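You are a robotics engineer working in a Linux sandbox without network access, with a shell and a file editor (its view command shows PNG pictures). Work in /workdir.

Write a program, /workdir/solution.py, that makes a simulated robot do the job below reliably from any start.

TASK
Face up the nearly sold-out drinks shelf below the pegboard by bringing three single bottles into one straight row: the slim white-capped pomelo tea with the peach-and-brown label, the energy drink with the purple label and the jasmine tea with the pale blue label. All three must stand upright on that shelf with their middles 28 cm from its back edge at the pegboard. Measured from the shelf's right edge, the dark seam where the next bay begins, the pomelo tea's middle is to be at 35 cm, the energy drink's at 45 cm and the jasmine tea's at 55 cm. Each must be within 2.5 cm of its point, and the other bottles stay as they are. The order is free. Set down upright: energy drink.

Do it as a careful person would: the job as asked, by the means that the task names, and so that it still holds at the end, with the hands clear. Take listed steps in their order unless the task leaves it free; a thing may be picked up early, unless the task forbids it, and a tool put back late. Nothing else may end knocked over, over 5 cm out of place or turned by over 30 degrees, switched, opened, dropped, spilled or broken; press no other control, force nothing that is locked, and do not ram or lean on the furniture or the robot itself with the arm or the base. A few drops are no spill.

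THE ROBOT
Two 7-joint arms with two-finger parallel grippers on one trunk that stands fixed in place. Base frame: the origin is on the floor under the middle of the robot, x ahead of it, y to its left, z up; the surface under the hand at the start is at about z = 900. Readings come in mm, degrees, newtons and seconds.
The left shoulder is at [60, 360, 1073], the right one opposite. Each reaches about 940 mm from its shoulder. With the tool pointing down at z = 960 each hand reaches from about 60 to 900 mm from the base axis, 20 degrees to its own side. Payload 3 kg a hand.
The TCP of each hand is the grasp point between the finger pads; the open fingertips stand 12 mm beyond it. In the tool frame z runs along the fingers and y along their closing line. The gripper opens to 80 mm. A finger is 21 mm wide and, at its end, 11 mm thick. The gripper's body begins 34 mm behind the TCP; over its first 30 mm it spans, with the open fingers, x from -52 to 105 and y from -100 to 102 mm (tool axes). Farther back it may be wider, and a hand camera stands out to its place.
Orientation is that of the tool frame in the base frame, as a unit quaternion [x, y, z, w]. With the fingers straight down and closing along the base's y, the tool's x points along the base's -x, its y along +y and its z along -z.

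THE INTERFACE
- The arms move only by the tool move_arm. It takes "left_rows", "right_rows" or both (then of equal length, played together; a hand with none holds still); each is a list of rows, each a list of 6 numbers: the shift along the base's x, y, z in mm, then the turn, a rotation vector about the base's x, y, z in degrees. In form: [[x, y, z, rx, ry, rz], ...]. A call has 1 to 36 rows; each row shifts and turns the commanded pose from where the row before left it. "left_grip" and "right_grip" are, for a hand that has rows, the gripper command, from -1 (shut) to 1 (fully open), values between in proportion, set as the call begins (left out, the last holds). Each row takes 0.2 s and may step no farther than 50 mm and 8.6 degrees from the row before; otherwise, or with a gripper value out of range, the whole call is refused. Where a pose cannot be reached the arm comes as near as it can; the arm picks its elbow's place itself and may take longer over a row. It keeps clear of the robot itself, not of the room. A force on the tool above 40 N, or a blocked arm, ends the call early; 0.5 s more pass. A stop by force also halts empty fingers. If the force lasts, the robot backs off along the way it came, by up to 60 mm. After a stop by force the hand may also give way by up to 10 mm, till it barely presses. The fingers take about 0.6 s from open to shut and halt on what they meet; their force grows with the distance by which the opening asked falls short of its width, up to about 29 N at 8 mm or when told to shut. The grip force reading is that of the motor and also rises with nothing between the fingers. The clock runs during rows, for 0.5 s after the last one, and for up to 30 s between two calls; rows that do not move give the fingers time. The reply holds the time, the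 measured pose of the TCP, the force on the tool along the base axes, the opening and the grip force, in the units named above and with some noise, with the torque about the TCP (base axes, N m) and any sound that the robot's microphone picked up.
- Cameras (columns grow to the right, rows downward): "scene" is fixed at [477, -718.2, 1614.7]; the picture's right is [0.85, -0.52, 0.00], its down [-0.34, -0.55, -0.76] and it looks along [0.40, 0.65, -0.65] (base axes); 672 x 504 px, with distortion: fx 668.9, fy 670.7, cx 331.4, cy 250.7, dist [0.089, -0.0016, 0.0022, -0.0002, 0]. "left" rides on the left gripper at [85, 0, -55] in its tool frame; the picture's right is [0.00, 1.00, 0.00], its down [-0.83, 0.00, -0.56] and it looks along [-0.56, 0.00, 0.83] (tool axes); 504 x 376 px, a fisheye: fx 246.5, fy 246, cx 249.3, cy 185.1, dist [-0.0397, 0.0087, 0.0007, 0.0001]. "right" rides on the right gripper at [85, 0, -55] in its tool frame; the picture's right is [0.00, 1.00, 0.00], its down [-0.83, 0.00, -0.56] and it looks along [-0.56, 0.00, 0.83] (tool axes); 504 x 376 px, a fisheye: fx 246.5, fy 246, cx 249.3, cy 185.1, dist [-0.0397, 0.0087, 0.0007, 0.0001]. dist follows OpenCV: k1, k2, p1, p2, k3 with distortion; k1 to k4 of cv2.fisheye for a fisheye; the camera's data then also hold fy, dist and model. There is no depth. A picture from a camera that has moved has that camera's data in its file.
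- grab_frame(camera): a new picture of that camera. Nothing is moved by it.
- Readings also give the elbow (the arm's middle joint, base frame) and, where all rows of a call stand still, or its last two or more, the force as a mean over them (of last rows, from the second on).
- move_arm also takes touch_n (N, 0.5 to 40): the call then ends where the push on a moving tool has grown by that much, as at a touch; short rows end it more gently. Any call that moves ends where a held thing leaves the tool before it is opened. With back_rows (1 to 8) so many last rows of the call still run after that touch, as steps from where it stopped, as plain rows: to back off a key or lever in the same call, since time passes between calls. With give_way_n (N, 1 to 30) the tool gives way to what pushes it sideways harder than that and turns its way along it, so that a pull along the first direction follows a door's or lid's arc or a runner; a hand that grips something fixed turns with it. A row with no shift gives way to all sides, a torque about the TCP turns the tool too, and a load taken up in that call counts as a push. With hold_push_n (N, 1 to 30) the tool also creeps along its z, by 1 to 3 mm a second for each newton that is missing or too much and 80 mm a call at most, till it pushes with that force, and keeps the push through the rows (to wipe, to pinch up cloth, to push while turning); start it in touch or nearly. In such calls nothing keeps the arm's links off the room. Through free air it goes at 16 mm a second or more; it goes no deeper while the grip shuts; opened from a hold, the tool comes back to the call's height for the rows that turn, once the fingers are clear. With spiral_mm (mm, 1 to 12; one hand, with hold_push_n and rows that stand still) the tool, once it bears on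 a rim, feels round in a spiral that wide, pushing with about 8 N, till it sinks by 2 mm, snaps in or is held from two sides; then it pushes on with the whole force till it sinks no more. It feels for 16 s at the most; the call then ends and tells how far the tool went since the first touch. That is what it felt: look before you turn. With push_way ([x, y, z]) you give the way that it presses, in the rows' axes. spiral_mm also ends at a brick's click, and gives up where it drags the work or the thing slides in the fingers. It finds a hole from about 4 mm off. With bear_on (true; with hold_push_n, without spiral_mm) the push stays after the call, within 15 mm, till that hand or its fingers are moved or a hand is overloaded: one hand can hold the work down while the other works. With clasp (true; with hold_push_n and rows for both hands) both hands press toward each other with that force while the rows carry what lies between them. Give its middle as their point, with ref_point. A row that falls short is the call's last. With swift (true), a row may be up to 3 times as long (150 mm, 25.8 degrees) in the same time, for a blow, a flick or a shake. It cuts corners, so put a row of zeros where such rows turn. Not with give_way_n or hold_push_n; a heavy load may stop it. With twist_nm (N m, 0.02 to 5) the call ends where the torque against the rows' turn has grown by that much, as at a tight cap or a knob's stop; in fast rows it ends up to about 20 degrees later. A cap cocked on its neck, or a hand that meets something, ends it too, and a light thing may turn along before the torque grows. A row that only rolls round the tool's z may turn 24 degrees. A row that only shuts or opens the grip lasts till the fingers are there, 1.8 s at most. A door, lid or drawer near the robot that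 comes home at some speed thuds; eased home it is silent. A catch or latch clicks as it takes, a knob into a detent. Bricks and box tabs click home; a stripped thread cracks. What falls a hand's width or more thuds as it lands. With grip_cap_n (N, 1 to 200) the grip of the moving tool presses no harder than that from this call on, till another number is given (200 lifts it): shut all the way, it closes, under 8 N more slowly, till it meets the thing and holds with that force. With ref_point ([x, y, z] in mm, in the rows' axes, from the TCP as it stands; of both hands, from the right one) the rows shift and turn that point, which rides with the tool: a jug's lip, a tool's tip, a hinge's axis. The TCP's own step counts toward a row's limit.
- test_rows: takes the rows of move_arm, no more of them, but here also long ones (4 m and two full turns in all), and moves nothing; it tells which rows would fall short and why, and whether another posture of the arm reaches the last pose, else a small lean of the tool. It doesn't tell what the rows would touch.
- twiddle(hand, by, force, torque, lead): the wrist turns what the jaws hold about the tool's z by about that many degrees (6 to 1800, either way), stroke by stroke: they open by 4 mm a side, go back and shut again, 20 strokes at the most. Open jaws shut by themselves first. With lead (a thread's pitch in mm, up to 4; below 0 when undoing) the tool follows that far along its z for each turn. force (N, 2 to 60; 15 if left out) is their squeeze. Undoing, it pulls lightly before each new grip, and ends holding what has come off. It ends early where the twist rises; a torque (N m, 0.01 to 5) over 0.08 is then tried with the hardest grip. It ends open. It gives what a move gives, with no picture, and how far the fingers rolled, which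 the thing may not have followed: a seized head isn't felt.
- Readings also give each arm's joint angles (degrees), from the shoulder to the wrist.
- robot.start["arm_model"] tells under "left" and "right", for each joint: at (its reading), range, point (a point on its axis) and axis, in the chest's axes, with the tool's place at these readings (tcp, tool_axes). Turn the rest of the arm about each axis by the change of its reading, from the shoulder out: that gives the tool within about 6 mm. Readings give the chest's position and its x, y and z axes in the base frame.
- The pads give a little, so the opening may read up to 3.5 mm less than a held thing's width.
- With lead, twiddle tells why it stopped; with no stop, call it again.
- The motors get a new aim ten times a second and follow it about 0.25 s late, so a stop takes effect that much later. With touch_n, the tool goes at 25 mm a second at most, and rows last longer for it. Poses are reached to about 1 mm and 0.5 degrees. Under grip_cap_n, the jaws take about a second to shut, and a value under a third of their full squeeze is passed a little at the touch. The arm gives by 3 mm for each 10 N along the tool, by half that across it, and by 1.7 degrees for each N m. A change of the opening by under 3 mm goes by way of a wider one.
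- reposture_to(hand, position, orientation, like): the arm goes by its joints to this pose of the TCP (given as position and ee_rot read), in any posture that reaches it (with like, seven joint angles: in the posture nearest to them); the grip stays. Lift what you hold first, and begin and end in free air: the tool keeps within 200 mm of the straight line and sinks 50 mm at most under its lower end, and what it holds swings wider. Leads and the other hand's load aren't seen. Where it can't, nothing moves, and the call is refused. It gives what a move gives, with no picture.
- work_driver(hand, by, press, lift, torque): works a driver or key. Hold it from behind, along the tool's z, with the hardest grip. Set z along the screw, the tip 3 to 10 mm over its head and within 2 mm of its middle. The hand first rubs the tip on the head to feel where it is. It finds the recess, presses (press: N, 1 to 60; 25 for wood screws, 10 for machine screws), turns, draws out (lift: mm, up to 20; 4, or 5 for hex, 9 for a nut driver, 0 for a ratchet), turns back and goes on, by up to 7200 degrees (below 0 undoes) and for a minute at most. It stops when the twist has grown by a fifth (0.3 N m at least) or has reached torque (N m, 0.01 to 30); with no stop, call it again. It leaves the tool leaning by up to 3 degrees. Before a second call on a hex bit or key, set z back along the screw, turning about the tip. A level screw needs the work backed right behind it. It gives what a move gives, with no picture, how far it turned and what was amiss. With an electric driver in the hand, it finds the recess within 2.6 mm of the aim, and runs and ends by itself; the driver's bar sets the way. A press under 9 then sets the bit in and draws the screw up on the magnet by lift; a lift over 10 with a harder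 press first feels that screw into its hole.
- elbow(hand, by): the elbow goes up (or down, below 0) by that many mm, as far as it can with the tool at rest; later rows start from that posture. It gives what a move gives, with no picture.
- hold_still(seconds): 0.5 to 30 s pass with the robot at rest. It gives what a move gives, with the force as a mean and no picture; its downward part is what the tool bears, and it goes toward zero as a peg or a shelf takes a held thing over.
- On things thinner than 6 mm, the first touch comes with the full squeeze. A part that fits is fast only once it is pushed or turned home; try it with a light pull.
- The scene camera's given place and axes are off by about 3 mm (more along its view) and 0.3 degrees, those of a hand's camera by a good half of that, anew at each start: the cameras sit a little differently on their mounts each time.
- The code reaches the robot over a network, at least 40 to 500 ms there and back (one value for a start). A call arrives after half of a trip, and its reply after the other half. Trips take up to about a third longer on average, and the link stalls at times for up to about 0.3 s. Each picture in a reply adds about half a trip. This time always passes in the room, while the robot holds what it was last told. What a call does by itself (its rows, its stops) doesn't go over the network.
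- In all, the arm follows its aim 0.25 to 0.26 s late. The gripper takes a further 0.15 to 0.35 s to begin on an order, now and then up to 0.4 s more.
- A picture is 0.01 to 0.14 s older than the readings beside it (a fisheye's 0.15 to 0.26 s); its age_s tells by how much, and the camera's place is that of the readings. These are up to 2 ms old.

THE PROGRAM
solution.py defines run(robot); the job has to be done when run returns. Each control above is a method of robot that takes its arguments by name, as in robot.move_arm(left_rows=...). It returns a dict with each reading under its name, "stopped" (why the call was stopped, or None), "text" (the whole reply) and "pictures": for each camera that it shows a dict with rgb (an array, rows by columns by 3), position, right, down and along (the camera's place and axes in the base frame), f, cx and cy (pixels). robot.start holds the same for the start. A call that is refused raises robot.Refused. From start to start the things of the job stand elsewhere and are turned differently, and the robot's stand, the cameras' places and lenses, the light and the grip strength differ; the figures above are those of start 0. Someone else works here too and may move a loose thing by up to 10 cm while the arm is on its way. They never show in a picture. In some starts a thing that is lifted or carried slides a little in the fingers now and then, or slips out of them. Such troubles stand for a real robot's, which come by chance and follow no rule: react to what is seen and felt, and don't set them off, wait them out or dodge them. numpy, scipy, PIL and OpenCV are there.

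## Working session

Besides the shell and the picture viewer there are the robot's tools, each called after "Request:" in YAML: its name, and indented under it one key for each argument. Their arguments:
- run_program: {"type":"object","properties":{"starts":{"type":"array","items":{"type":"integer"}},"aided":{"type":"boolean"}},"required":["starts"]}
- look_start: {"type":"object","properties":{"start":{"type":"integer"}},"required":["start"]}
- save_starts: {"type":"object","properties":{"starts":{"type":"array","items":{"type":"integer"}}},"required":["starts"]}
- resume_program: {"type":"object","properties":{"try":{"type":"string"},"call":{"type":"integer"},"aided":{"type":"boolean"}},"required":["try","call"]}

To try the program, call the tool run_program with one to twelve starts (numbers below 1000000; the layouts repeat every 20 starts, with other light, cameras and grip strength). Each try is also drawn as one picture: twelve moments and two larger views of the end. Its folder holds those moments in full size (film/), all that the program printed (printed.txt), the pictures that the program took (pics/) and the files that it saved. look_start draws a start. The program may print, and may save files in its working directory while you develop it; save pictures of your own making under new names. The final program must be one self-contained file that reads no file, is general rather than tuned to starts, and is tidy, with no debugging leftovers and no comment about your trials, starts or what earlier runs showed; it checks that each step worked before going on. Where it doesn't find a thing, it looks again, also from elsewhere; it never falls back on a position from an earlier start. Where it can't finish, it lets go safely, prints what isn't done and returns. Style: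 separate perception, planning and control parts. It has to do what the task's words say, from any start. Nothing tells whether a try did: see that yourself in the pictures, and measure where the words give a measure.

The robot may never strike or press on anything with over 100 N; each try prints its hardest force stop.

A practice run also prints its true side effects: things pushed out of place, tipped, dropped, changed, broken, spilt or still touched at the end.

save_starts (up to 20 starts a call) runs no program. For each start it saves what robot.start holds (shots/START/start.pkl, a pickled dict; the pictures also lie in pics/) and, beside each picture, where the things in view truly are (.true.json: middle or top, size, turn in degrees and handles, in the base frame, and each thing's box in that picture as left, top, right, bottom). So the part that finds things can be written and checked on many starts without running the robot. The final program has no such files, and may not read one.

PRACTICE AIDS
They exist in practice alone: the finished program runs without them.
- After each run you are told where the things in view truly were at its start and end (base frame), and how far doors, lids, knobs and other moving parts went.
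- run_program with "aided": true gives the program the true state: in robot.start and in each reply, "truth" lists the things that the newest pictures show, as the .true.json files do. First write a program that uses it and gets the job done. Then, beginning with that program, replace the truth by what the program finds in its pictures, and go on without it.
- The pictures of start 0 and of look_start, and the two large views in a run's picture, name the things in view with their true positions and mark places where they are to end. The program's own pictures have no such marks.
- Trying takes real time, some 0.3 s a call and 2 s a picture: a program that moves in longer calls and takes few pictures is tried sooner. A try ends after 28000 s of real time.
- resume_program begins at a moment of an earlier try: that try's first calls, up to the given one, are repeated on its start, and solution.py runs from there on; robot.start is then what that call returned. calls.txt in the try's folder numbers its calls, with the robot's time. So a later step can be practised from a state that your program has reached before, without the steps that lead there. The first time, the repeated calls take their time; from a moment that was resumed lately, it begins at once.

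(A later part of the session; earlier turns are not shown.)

View /workdir/view/ov_scene0.png

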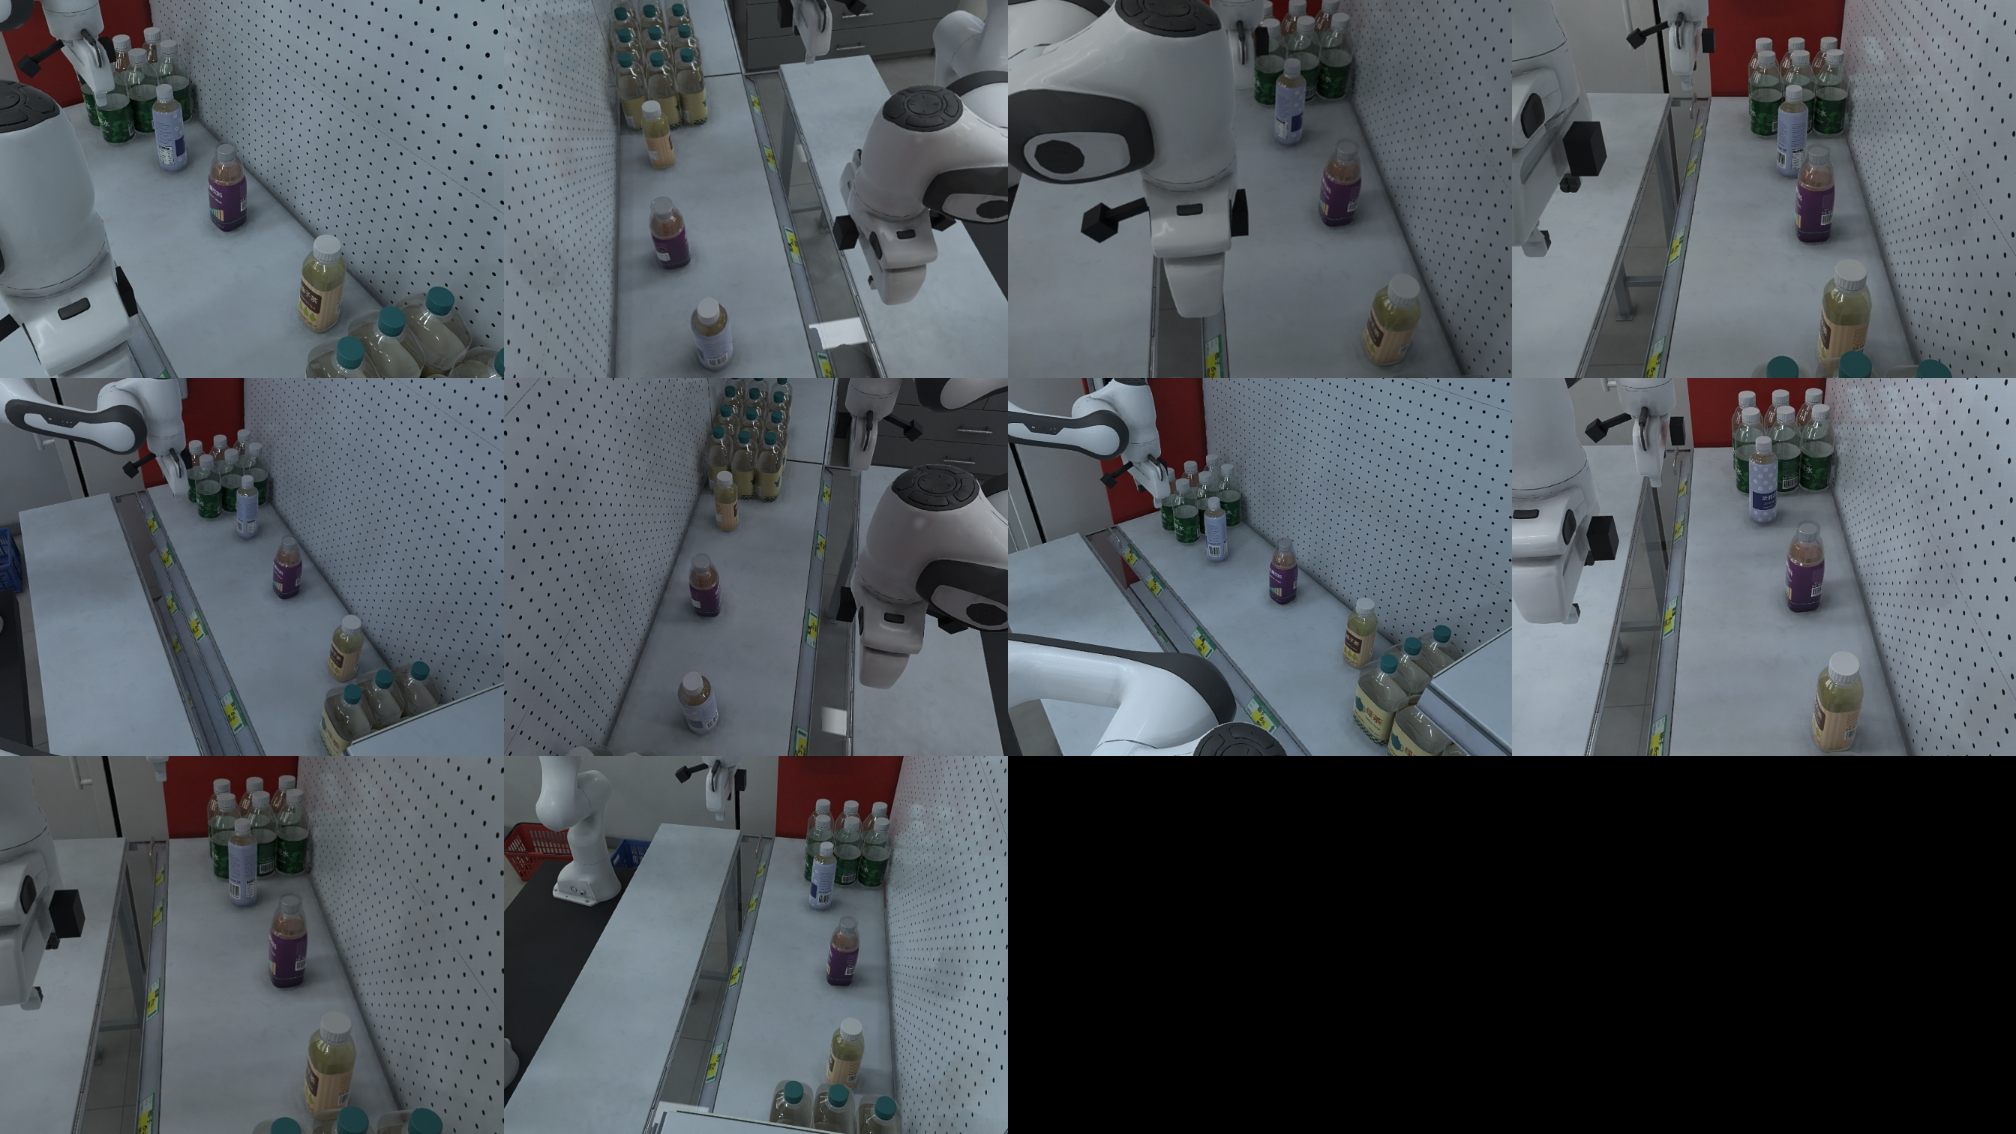

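View /workdir/view/ov_scene1.png

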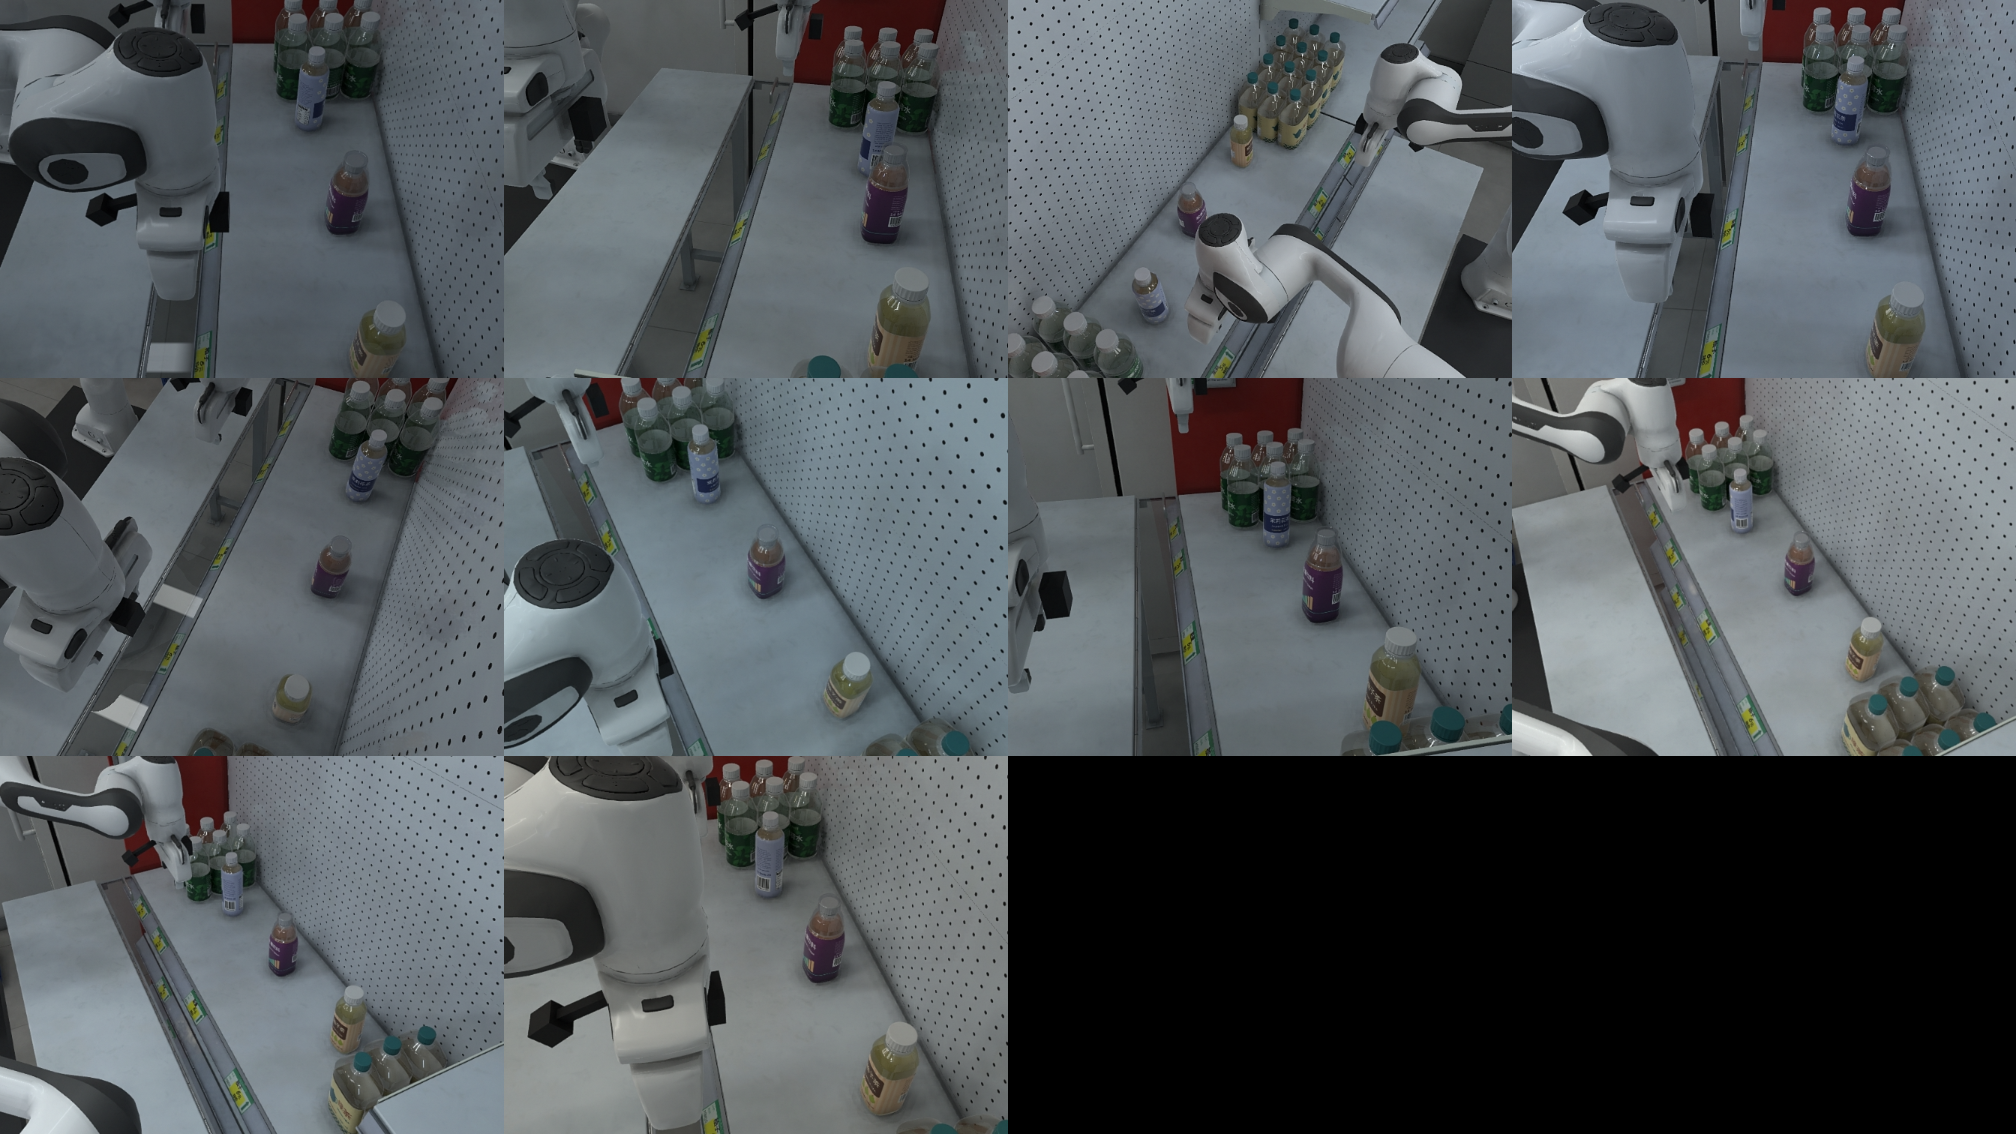

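View /workdir/view/ov_right0.png

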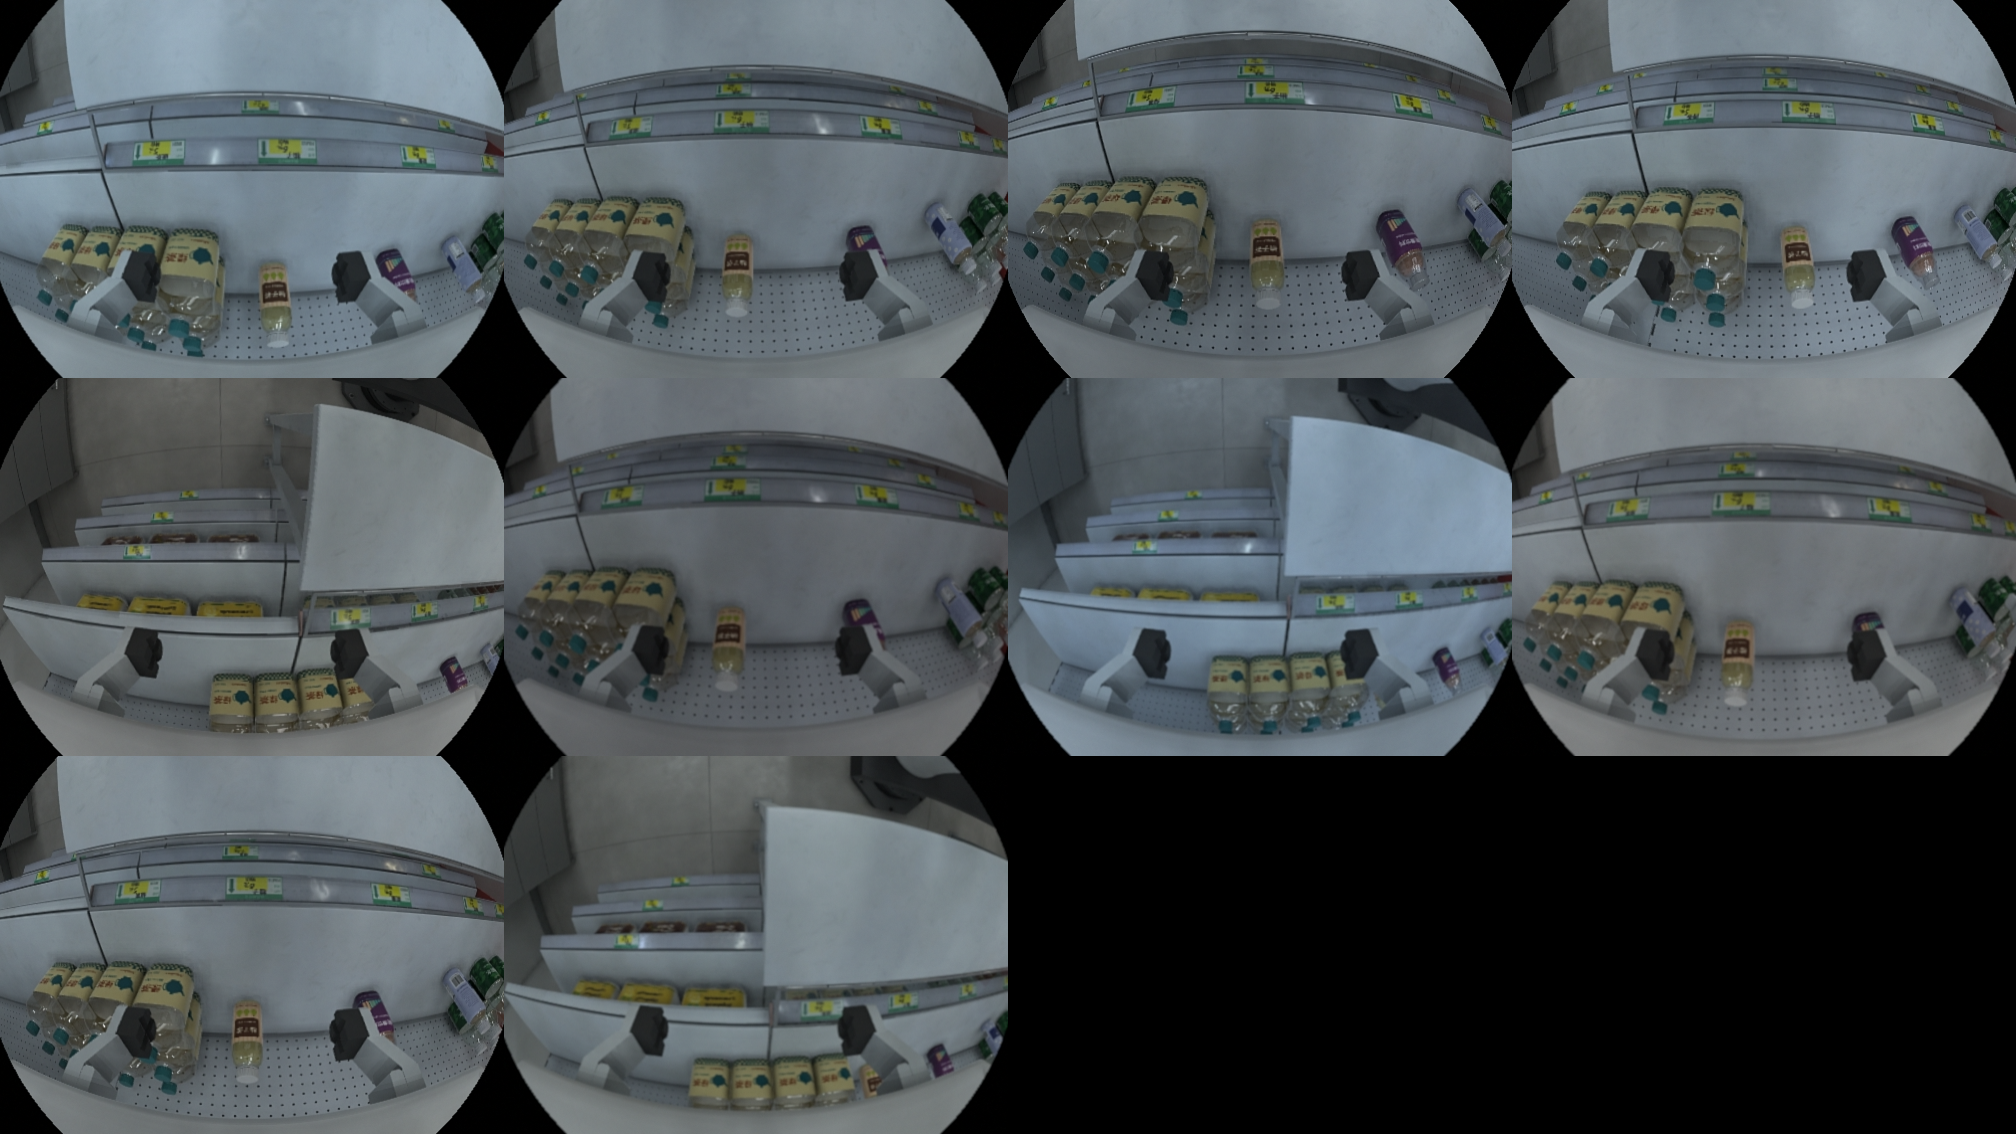

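View /workdir/view/ov_left0.png

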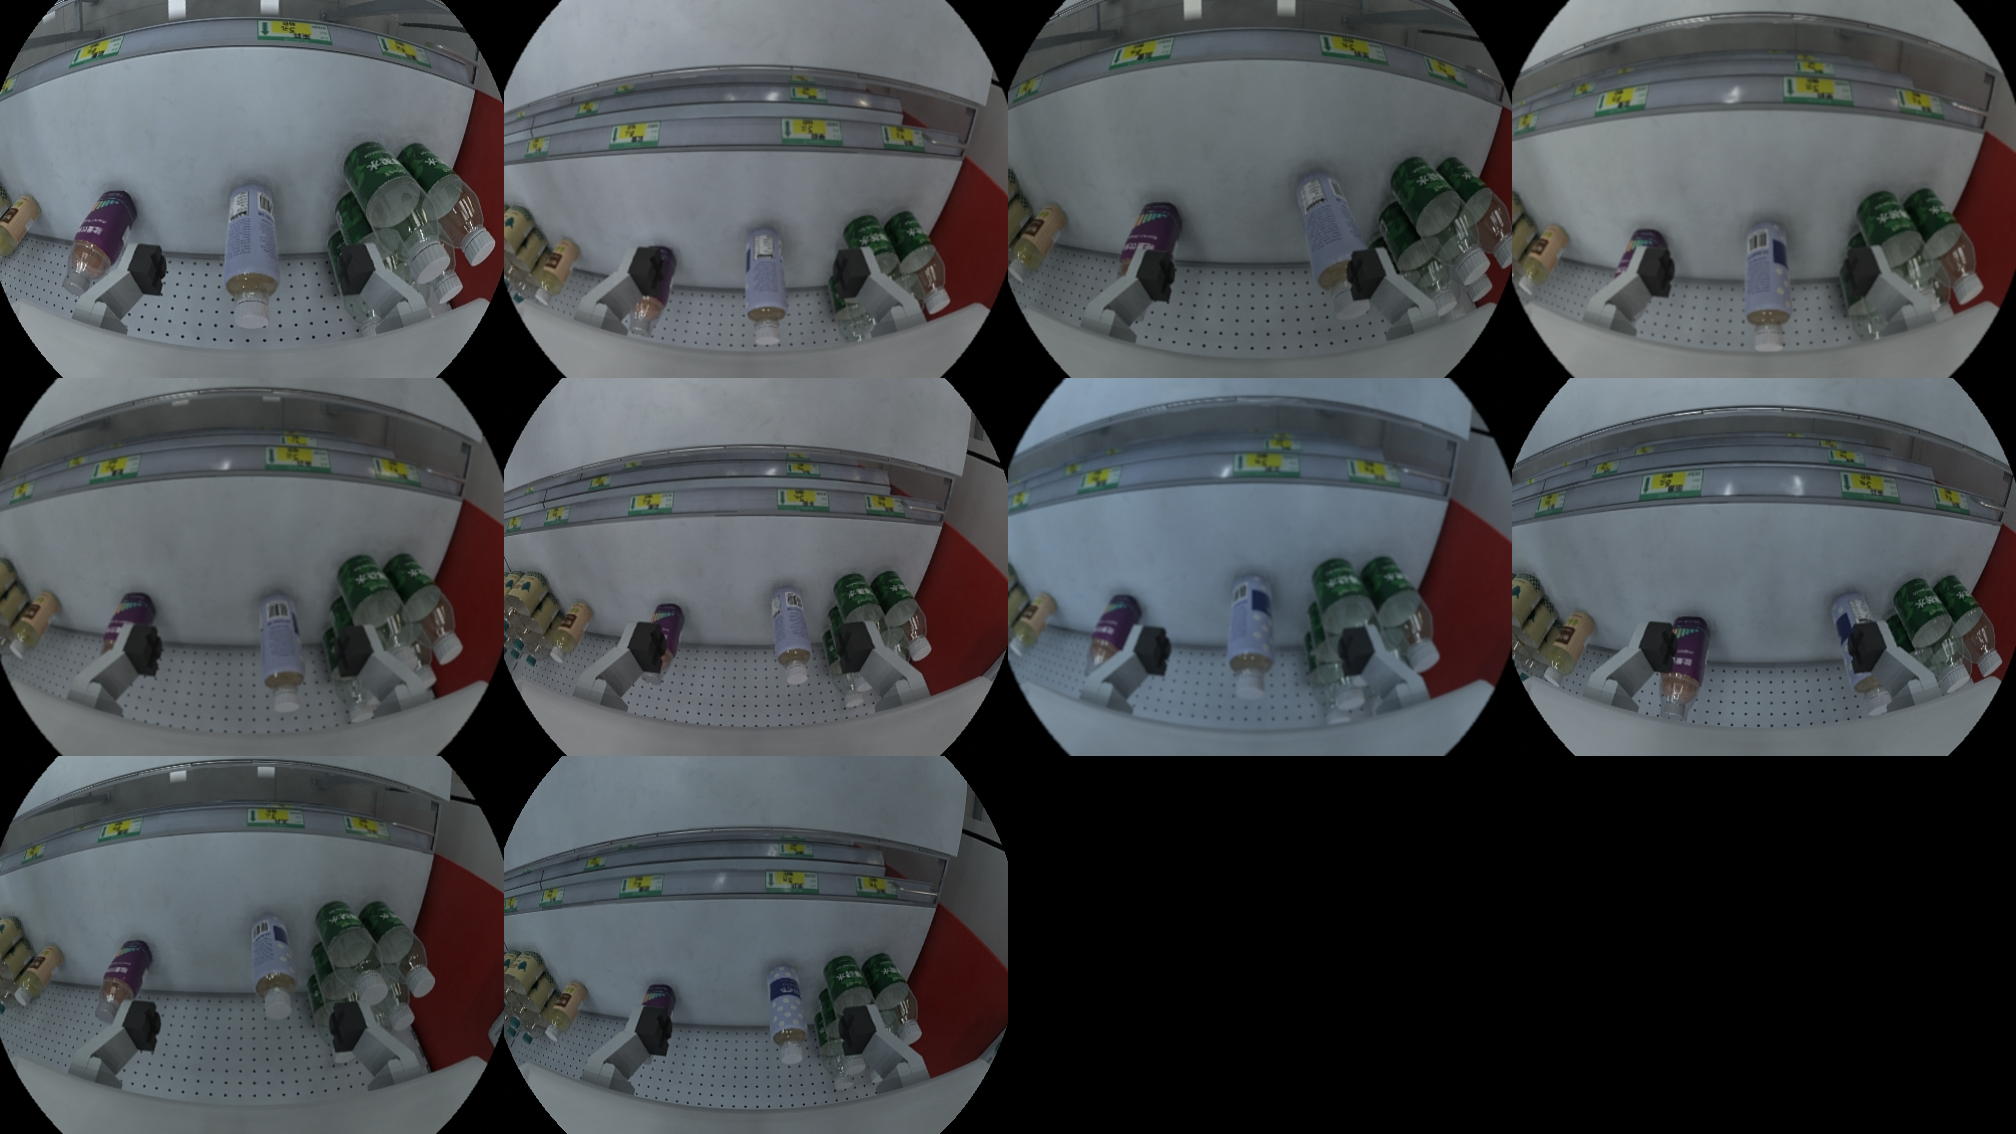

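Request:
look_start:
  start: 4

```text
time_s: 0.0
left_position: [646.8, 241.4, 1169.0]
left_ee_rot: [0.0, 1.0, 0.0, 0.0]
left_wrist_force: [0.5, 0.4, -0.3]
left_ft_torque: [0.01, 0.0, 0.01]
left_finger_gap: 80.0
left_finger_force: 0.2
left_joint angles: [7.7, 6.5, 4.0, 95.8, -0.5, 77.6, 11.7]
left_elbow: [175.2, 336.9, 1377.8]
right_position: [351.1, -662.6, 1143.2]
right_ee_rot: [0.0, 1.0, 0.0, 0.0]
right_wrist_force: [0.0, -0.4, 0.3]
right_ft_torque: [0.01, 0.0, -0.01]
right_finger_gap: 80.0
right_finger_force: 0.1
right_joint angles: [-42.0, -25.0, -3.6, 133.5, -1.6, 71.4, -44.7]
right_elbow: [14.0, -326.5, 1393.7]
chest position: [-0.1, 0.1, 1073.1]
chest axes: [[1.0, 0.0, 0.0], [0.0, 1.0, 0.0], [0.0, 0.0, 1.0]]
pictures: runs/002_start4/pics/000_scene.png, runs/002_start4/pics/000_right.png, runs/002_start4/pics/000_left.png
```

Request:
look_start:
  start: 12

```text
time_s: 0.0
left_position: [561.7, 212.3, 1135.3]
left_ee_rot: [0.0, 1.0, 0.0, 0.0]
left_wrist_force: [-0.8, 0.0, -0.2]
left_ft_torque: [0.03, 0.01, 0.01]
left_finger_gap: 79.9
left_finger_force: 0.0
left_joint angles: [10.2, -6.6, 5.9, 116.6, 0.7, 69.9, 15.9]
left_elbow: [105.3, 341.2, 1392.0]
right_position: [459.2, -303.1, 1158.8]
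right_ee_rot: [0.0, 1.0, 0.0, 0.0]
right_wrist_force: [0.2, 0.5, -0.4]
right_ft_torque: [-0.01, -0.02, -0.03]
right_finger_gap: 80.0
right_finger_force: 0.1
right_joint angles: [2.8, -28.3, 4.5, 133.9, 2.2, 74.3, 6.1]
right_elbow: [-21.5, -358.0, 1387.2]
chest position: [-0.1, -0.1, 1072.9]
chest axes: [[1.0, 0.0, 0.0], [0.0, 1.0, 0.0], [0.0, 0.0, 1.0]]
pictures: runs/003_start12/pics/000_scene.png, runs/003_start12/pics/000_right.png, runs/003_start12/pics/000_left.png
```

```bash
cd /workdir; cat > dev/all.py <<'E'
import pickle,json,numpy as np,cv2
th={}
for i in range(20):
    T=[]
    for c in ['scene','left','right']:
        T+=json.load(open(f'shots/{i}/pics/000_{c}.true.json'))['things']
    o=[t for t in T if t['name']=='drinks counter'][0]['top']
    for t in T:
        p=np.array(t.get('centre',t.get('top')))-[o[0]-568,o[1]+60,0]
        if 'jasm' in t['name']: continue
        if t['name']=='bottle cap' and t['size'][0]==33: continue
        th[(t['name'],tuple((np.round(p/4)*4).tolist()))]=(p,t)
for (n,_),(p,t) in sorted(th.items()): print(n,p,{k:v for k,v in t.items() if k not in('name','centre','box')})
E
python3 dev/all.py
```

```text
bottle cap [ 741. -602. 1090.] {'size': [31.0, 31.0, 16.0], 'yaw': -92.0, 'tilt': 0, 'foot_top_z': [1082.0, 1098.0]}
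bottle cap [ 740.  412. 1096.] {'size': [40.0, 40.0, 18.0], 'yaw': -95.0, 'tilt': 0, 'foot_top_z': [1087.0, 1105.0]}
bottle cap [ 742. -602. 1090.] {'size': [31.0, 31.0, 16.0], 'yaw': -92.0, 'tilt': 0, 'foot_top_z': [1082.0, 1098.0]}
bottle cap [ 744. -503. 1090.] {'size': [31.0, 31.0, 16.0], 'yaw': -93.0, 'tilt': 0, 'foot_top_z': [1082.0, 1098.0]}
bottle cap [ 745.  325. 1096.] {'size': [40.0, 40.0, 18.0], 'yaw': -80.0, 'tilt': 0, 'foot_top_z': [1087.0, 1105.0]}
bottle cap [ 815. -497. 1090.] {'size': [31.0, 31.0, 16.0], 'yaw': -90.0, 'tilt': 0, 'foot_top_z': [1082.0, 1098.0]}
bottle cap [ 820.  415. 1096.] {'size': [40.0, 40.0, 18.0], 'yaw': -75.0, 'tilt': 0, 'foot_top_z': [1087.0, 1105.0]}
bottle cap [ 825.  -71. 1073.] {'size': [30.0, 30.0, 16.0], 'yaw': -85.0, 'tilt': 0, 'foot_top_z': [1065.0, 1081.0]}
bottle cap [ 824.  328. 1096.] {'size': [40.0, 40.0, 18.0], 'yaw': -110.0, 'tilt': 0, 'foot_top_z': [1087.0, 1105.0]}
bottle cap [ 837. -349. 1070.] {'size': [39.0, 39.0, 16.0], 'yaw': -86.0, 'tilt': 0, 'foot_top_z': [1061.0, 1078.0]}
bottle cap [ 904.  332. 1096.] {'size': [40.0, 40.0, 18.0], 'yaw': -60.0, 'tilt': 0, 'foot_top_z': [1087.0, 1105.0]}
clear ticket flap [533. -55. 897.] {'handles': [[600.0, 500.0, 928.0]], 'moves': 'turns', 'axis': [0.0, -1.0, 0.0], 'pivot': [524.0, -50.0, 900.0], 'now': -0.0, 'shut_open': [0.0, 105.0]}
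drinks counter [568. -60. 900.] {'top': [618.0, -10.0, 900.0], 'size': [1200.0, 754.0], 'yaw': -90.0}
dust cup [ 825.  -71. 1056.] {'size': [64.0, 64.0, 58.0], 'yaw': -85.0, 'tilt': 0, 'foot_top_z': [1027.0, 1085.0]}
energy drink bottle [825. -71. 989.] {'size': [64.0, 64.0, 178.0], 'yaw': -85.0, 'tilt': 0, 'foot_top_z': [900.0, 1078.0]}
green power key [ 645.  496. 1220.] {'handles': [[695.0, 541.0, 1220.0]], 'moves': 'slides', 'axis': [0.0, 1.0, 0.0], 'now': -0.0, 'shut_open': [0.0, 4.0]}
green tea bottle [ 744. -503.  997.] {'size': [95.0, 69.0, 195.0], 'yaw': -93.0, 'tilt': 0, 'foot_top_z': [900.0, 1095.0]}
mint water bottle [ 740.  412. 1001.] {'size': [77.0, 77.0, 202.0], 'yaw': -95.0, 'tilt': 0, 'foot_top_z': [900.0, 1102.0]}
mint water bottle [ 745.  325. 1001.] {'size': [77.0, 77.0, 202.0], 'yaw': -80.0, 'tilt': 0, 'foot_top_z': [900.0, 1102.0]}
mint water bottle [ 824.  328. 1001.] {'size': [77.0, 77.0, 202.0], 'yaw': -110.0, 'tilt': 0, 'foot_top_z': [900.0, 1102.0]}
pomelo tea bottle [ 837. -349.  987.] {'size': [59.0, 59.0, 175.0], 'yaw': -86.0, 'tilt': 0, 'foot_top_z': [900.0, 1075.0]}
price ticket [ 570. -338.  875.] {'size': [95.0, 42.0, 0.0], 'yaw': -90.0, 'tilt': 43, 'foot_top_z': [860.0, 889.0]}
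price ticket [570. -73. 875.] {'size': [95.0, 42.0, 0.0], 'yaw': -90.0, 'tilt': 43, 'foot_top_z': [860.0, 889.0]}
price ticket [570. 210. 875.] {'size': [95.0, 42.0, 0.0], 'yaw': -90.0, 'tilt': 43, 'foot_top_z': [860.0, 889.0]}
price ticket [570. 380. 875.] {'size': [95.0, 42.0, 0.0], 'yaw': -90.0, 'tilt': 43, 'foot_top_z': [860.0, 889.0]}
```

View /workdir/runs/002_start4/pics/000_scene.png

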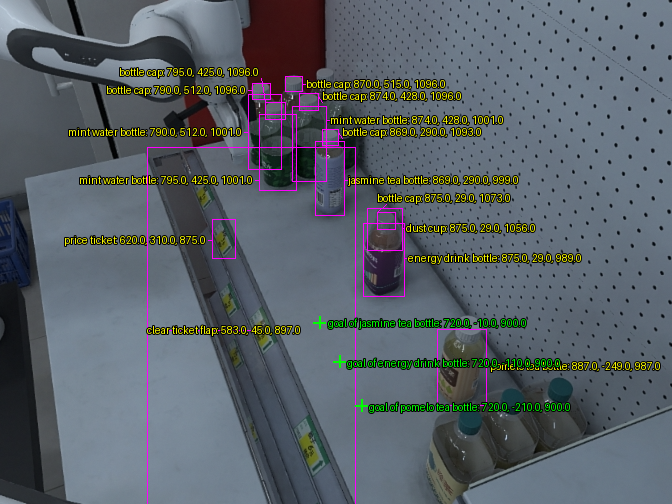

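View /workdir/runs/003_start12/pics/000_scene.png

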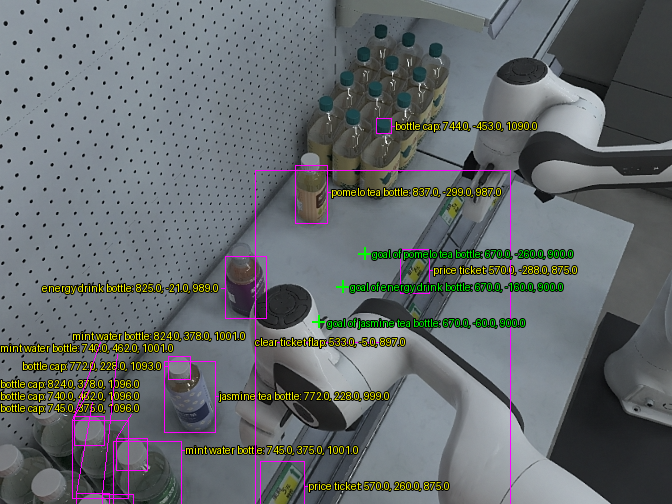

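```bash
cd /workdir; cat > dev/lib.py <<'E'
import pickle,json,numpy as np,cv2
from scipy.spatial.transform import Rotation as Rot
def load(i): return pickle.load(open(f'/workdir/shots/{i}/start.pkl','rb'))
def truth(i):
    T={}
    for c in ['scene','left','right']:
        for t in json.load(open(f'/workdir/shots/{i}/pics/000_{c}.true.json'))['things']:
            T.setdefault(t['name'],t)
    return T
def project(p,P):
    P=np.asarray(P,float); d=P-np.asarray(p['position'])
    x=d@np.asarray(p['right']);y=d@np.asarray(p['down']);z=d@np.asarray(p['along'])
    k=np.asarray(p['dist'])
    if p['model']=='fisheye':
        r=np.hypot(x,y)+1e-9; th=np.arctan2(r,z); t2=th*th
        s=th*(1+t2*(k[0]+t2*(k[1]+t2*(k[2]+t2*k[3]))))/r
        u,v=x*s,y*s; ok=th<1.25
    else:
        zz=np.maximum(z,1e-3);a,b=x/zz,y/zz;r2=a*a+b*b
        s=1+r2*(k[0]+r2*(k[1]+r2*k[4]))
        u=a*s+2*k[2]*a*b+k[3]*(r2+2*a*a);v=b*s+k[2]*(r2+2*b*b)+2*k[3]*a*b; ok=(z>1)&(r2<1.5)
    return np.stack([p['f']*u+p['cx'],p['fy']*v+p['cy']],-1),ok
def sample(p,P):
    uv,ok=project(p,P); uv=np.where(ok[...,None],uv,-10).astype(np.float32)
    return cv2.remap(p['rgb'],uv[...,0],uv[...,1],cv2.INTER_CUBIC)
def ortho(p,x0,x1,y0,y1,z=900,s=1.):
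    X,Y=np.meshgrid(np.arange(x1,x0,-s),np.arange(y1,y0,-s),indexing='ij')
    return sample(p,np.stack([X,Y,np.full_like(X,z)],-1))
def save(n,im): cv2.imwrite('/workdir/view/'+n+'.png',np.ascontiguousarray(im[...,::-1]) if im.ndim==3 else im)
def gain(im,g): return np.clip(im*float(g),0,255).astype(np.uint8)
E
cat > dev/v1.py <<'E'
from lib import *
rows=[]
for i in [0,3,7]:
    s=load(i);o=truth(i)['drinks counter']['top'];dx,dy=o[0]-568,o[1]+60
    rows.append(np.hstack([ortho(s['pictures'][c],450+dx,1050+dx,-800+dy,600+dy,s=2.) for c in ['left','right']]))
save('a',gain(np.vstack(rows),1.4))
# hand from the side, in the tool's xz plane
ims=[]
for i,h in [(2,'right'),(10,'right'),(13,'right'),(19,'right'),(3,'left'),(7,'left'),(8,'right'),(3,'right')]:
    s=load(i);p=np.array(s[h+'_position'])
    Z,X=np.meshgrid(np.arange(260,-40,-.6),np.arange(-150,100,.6),indexing='ij')
    im=gain(sample(s['pictures']['scene'],np.stack([X,0*X,Z],-1)+p),1.6)
    for z in range(0,260,50): cv2.line(im,(0,int((260-z)/.6)),(20,int((260-z)/.6)),(255,0,0))
    for x in range(-150,100,50): cv2.line(im,(int((x+150)/.6),480),(int((x+150)/.6),500),(255,0,0))
    cv2.circle(im,(250,433),3,(255,255,0))
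    ims.append(im)
save('b',np.vstack([np.hstack(ims[:4]),np.hstack(ims[4:])]))
E
cd dev; python3 v1.py
```

```text
(no output)
```

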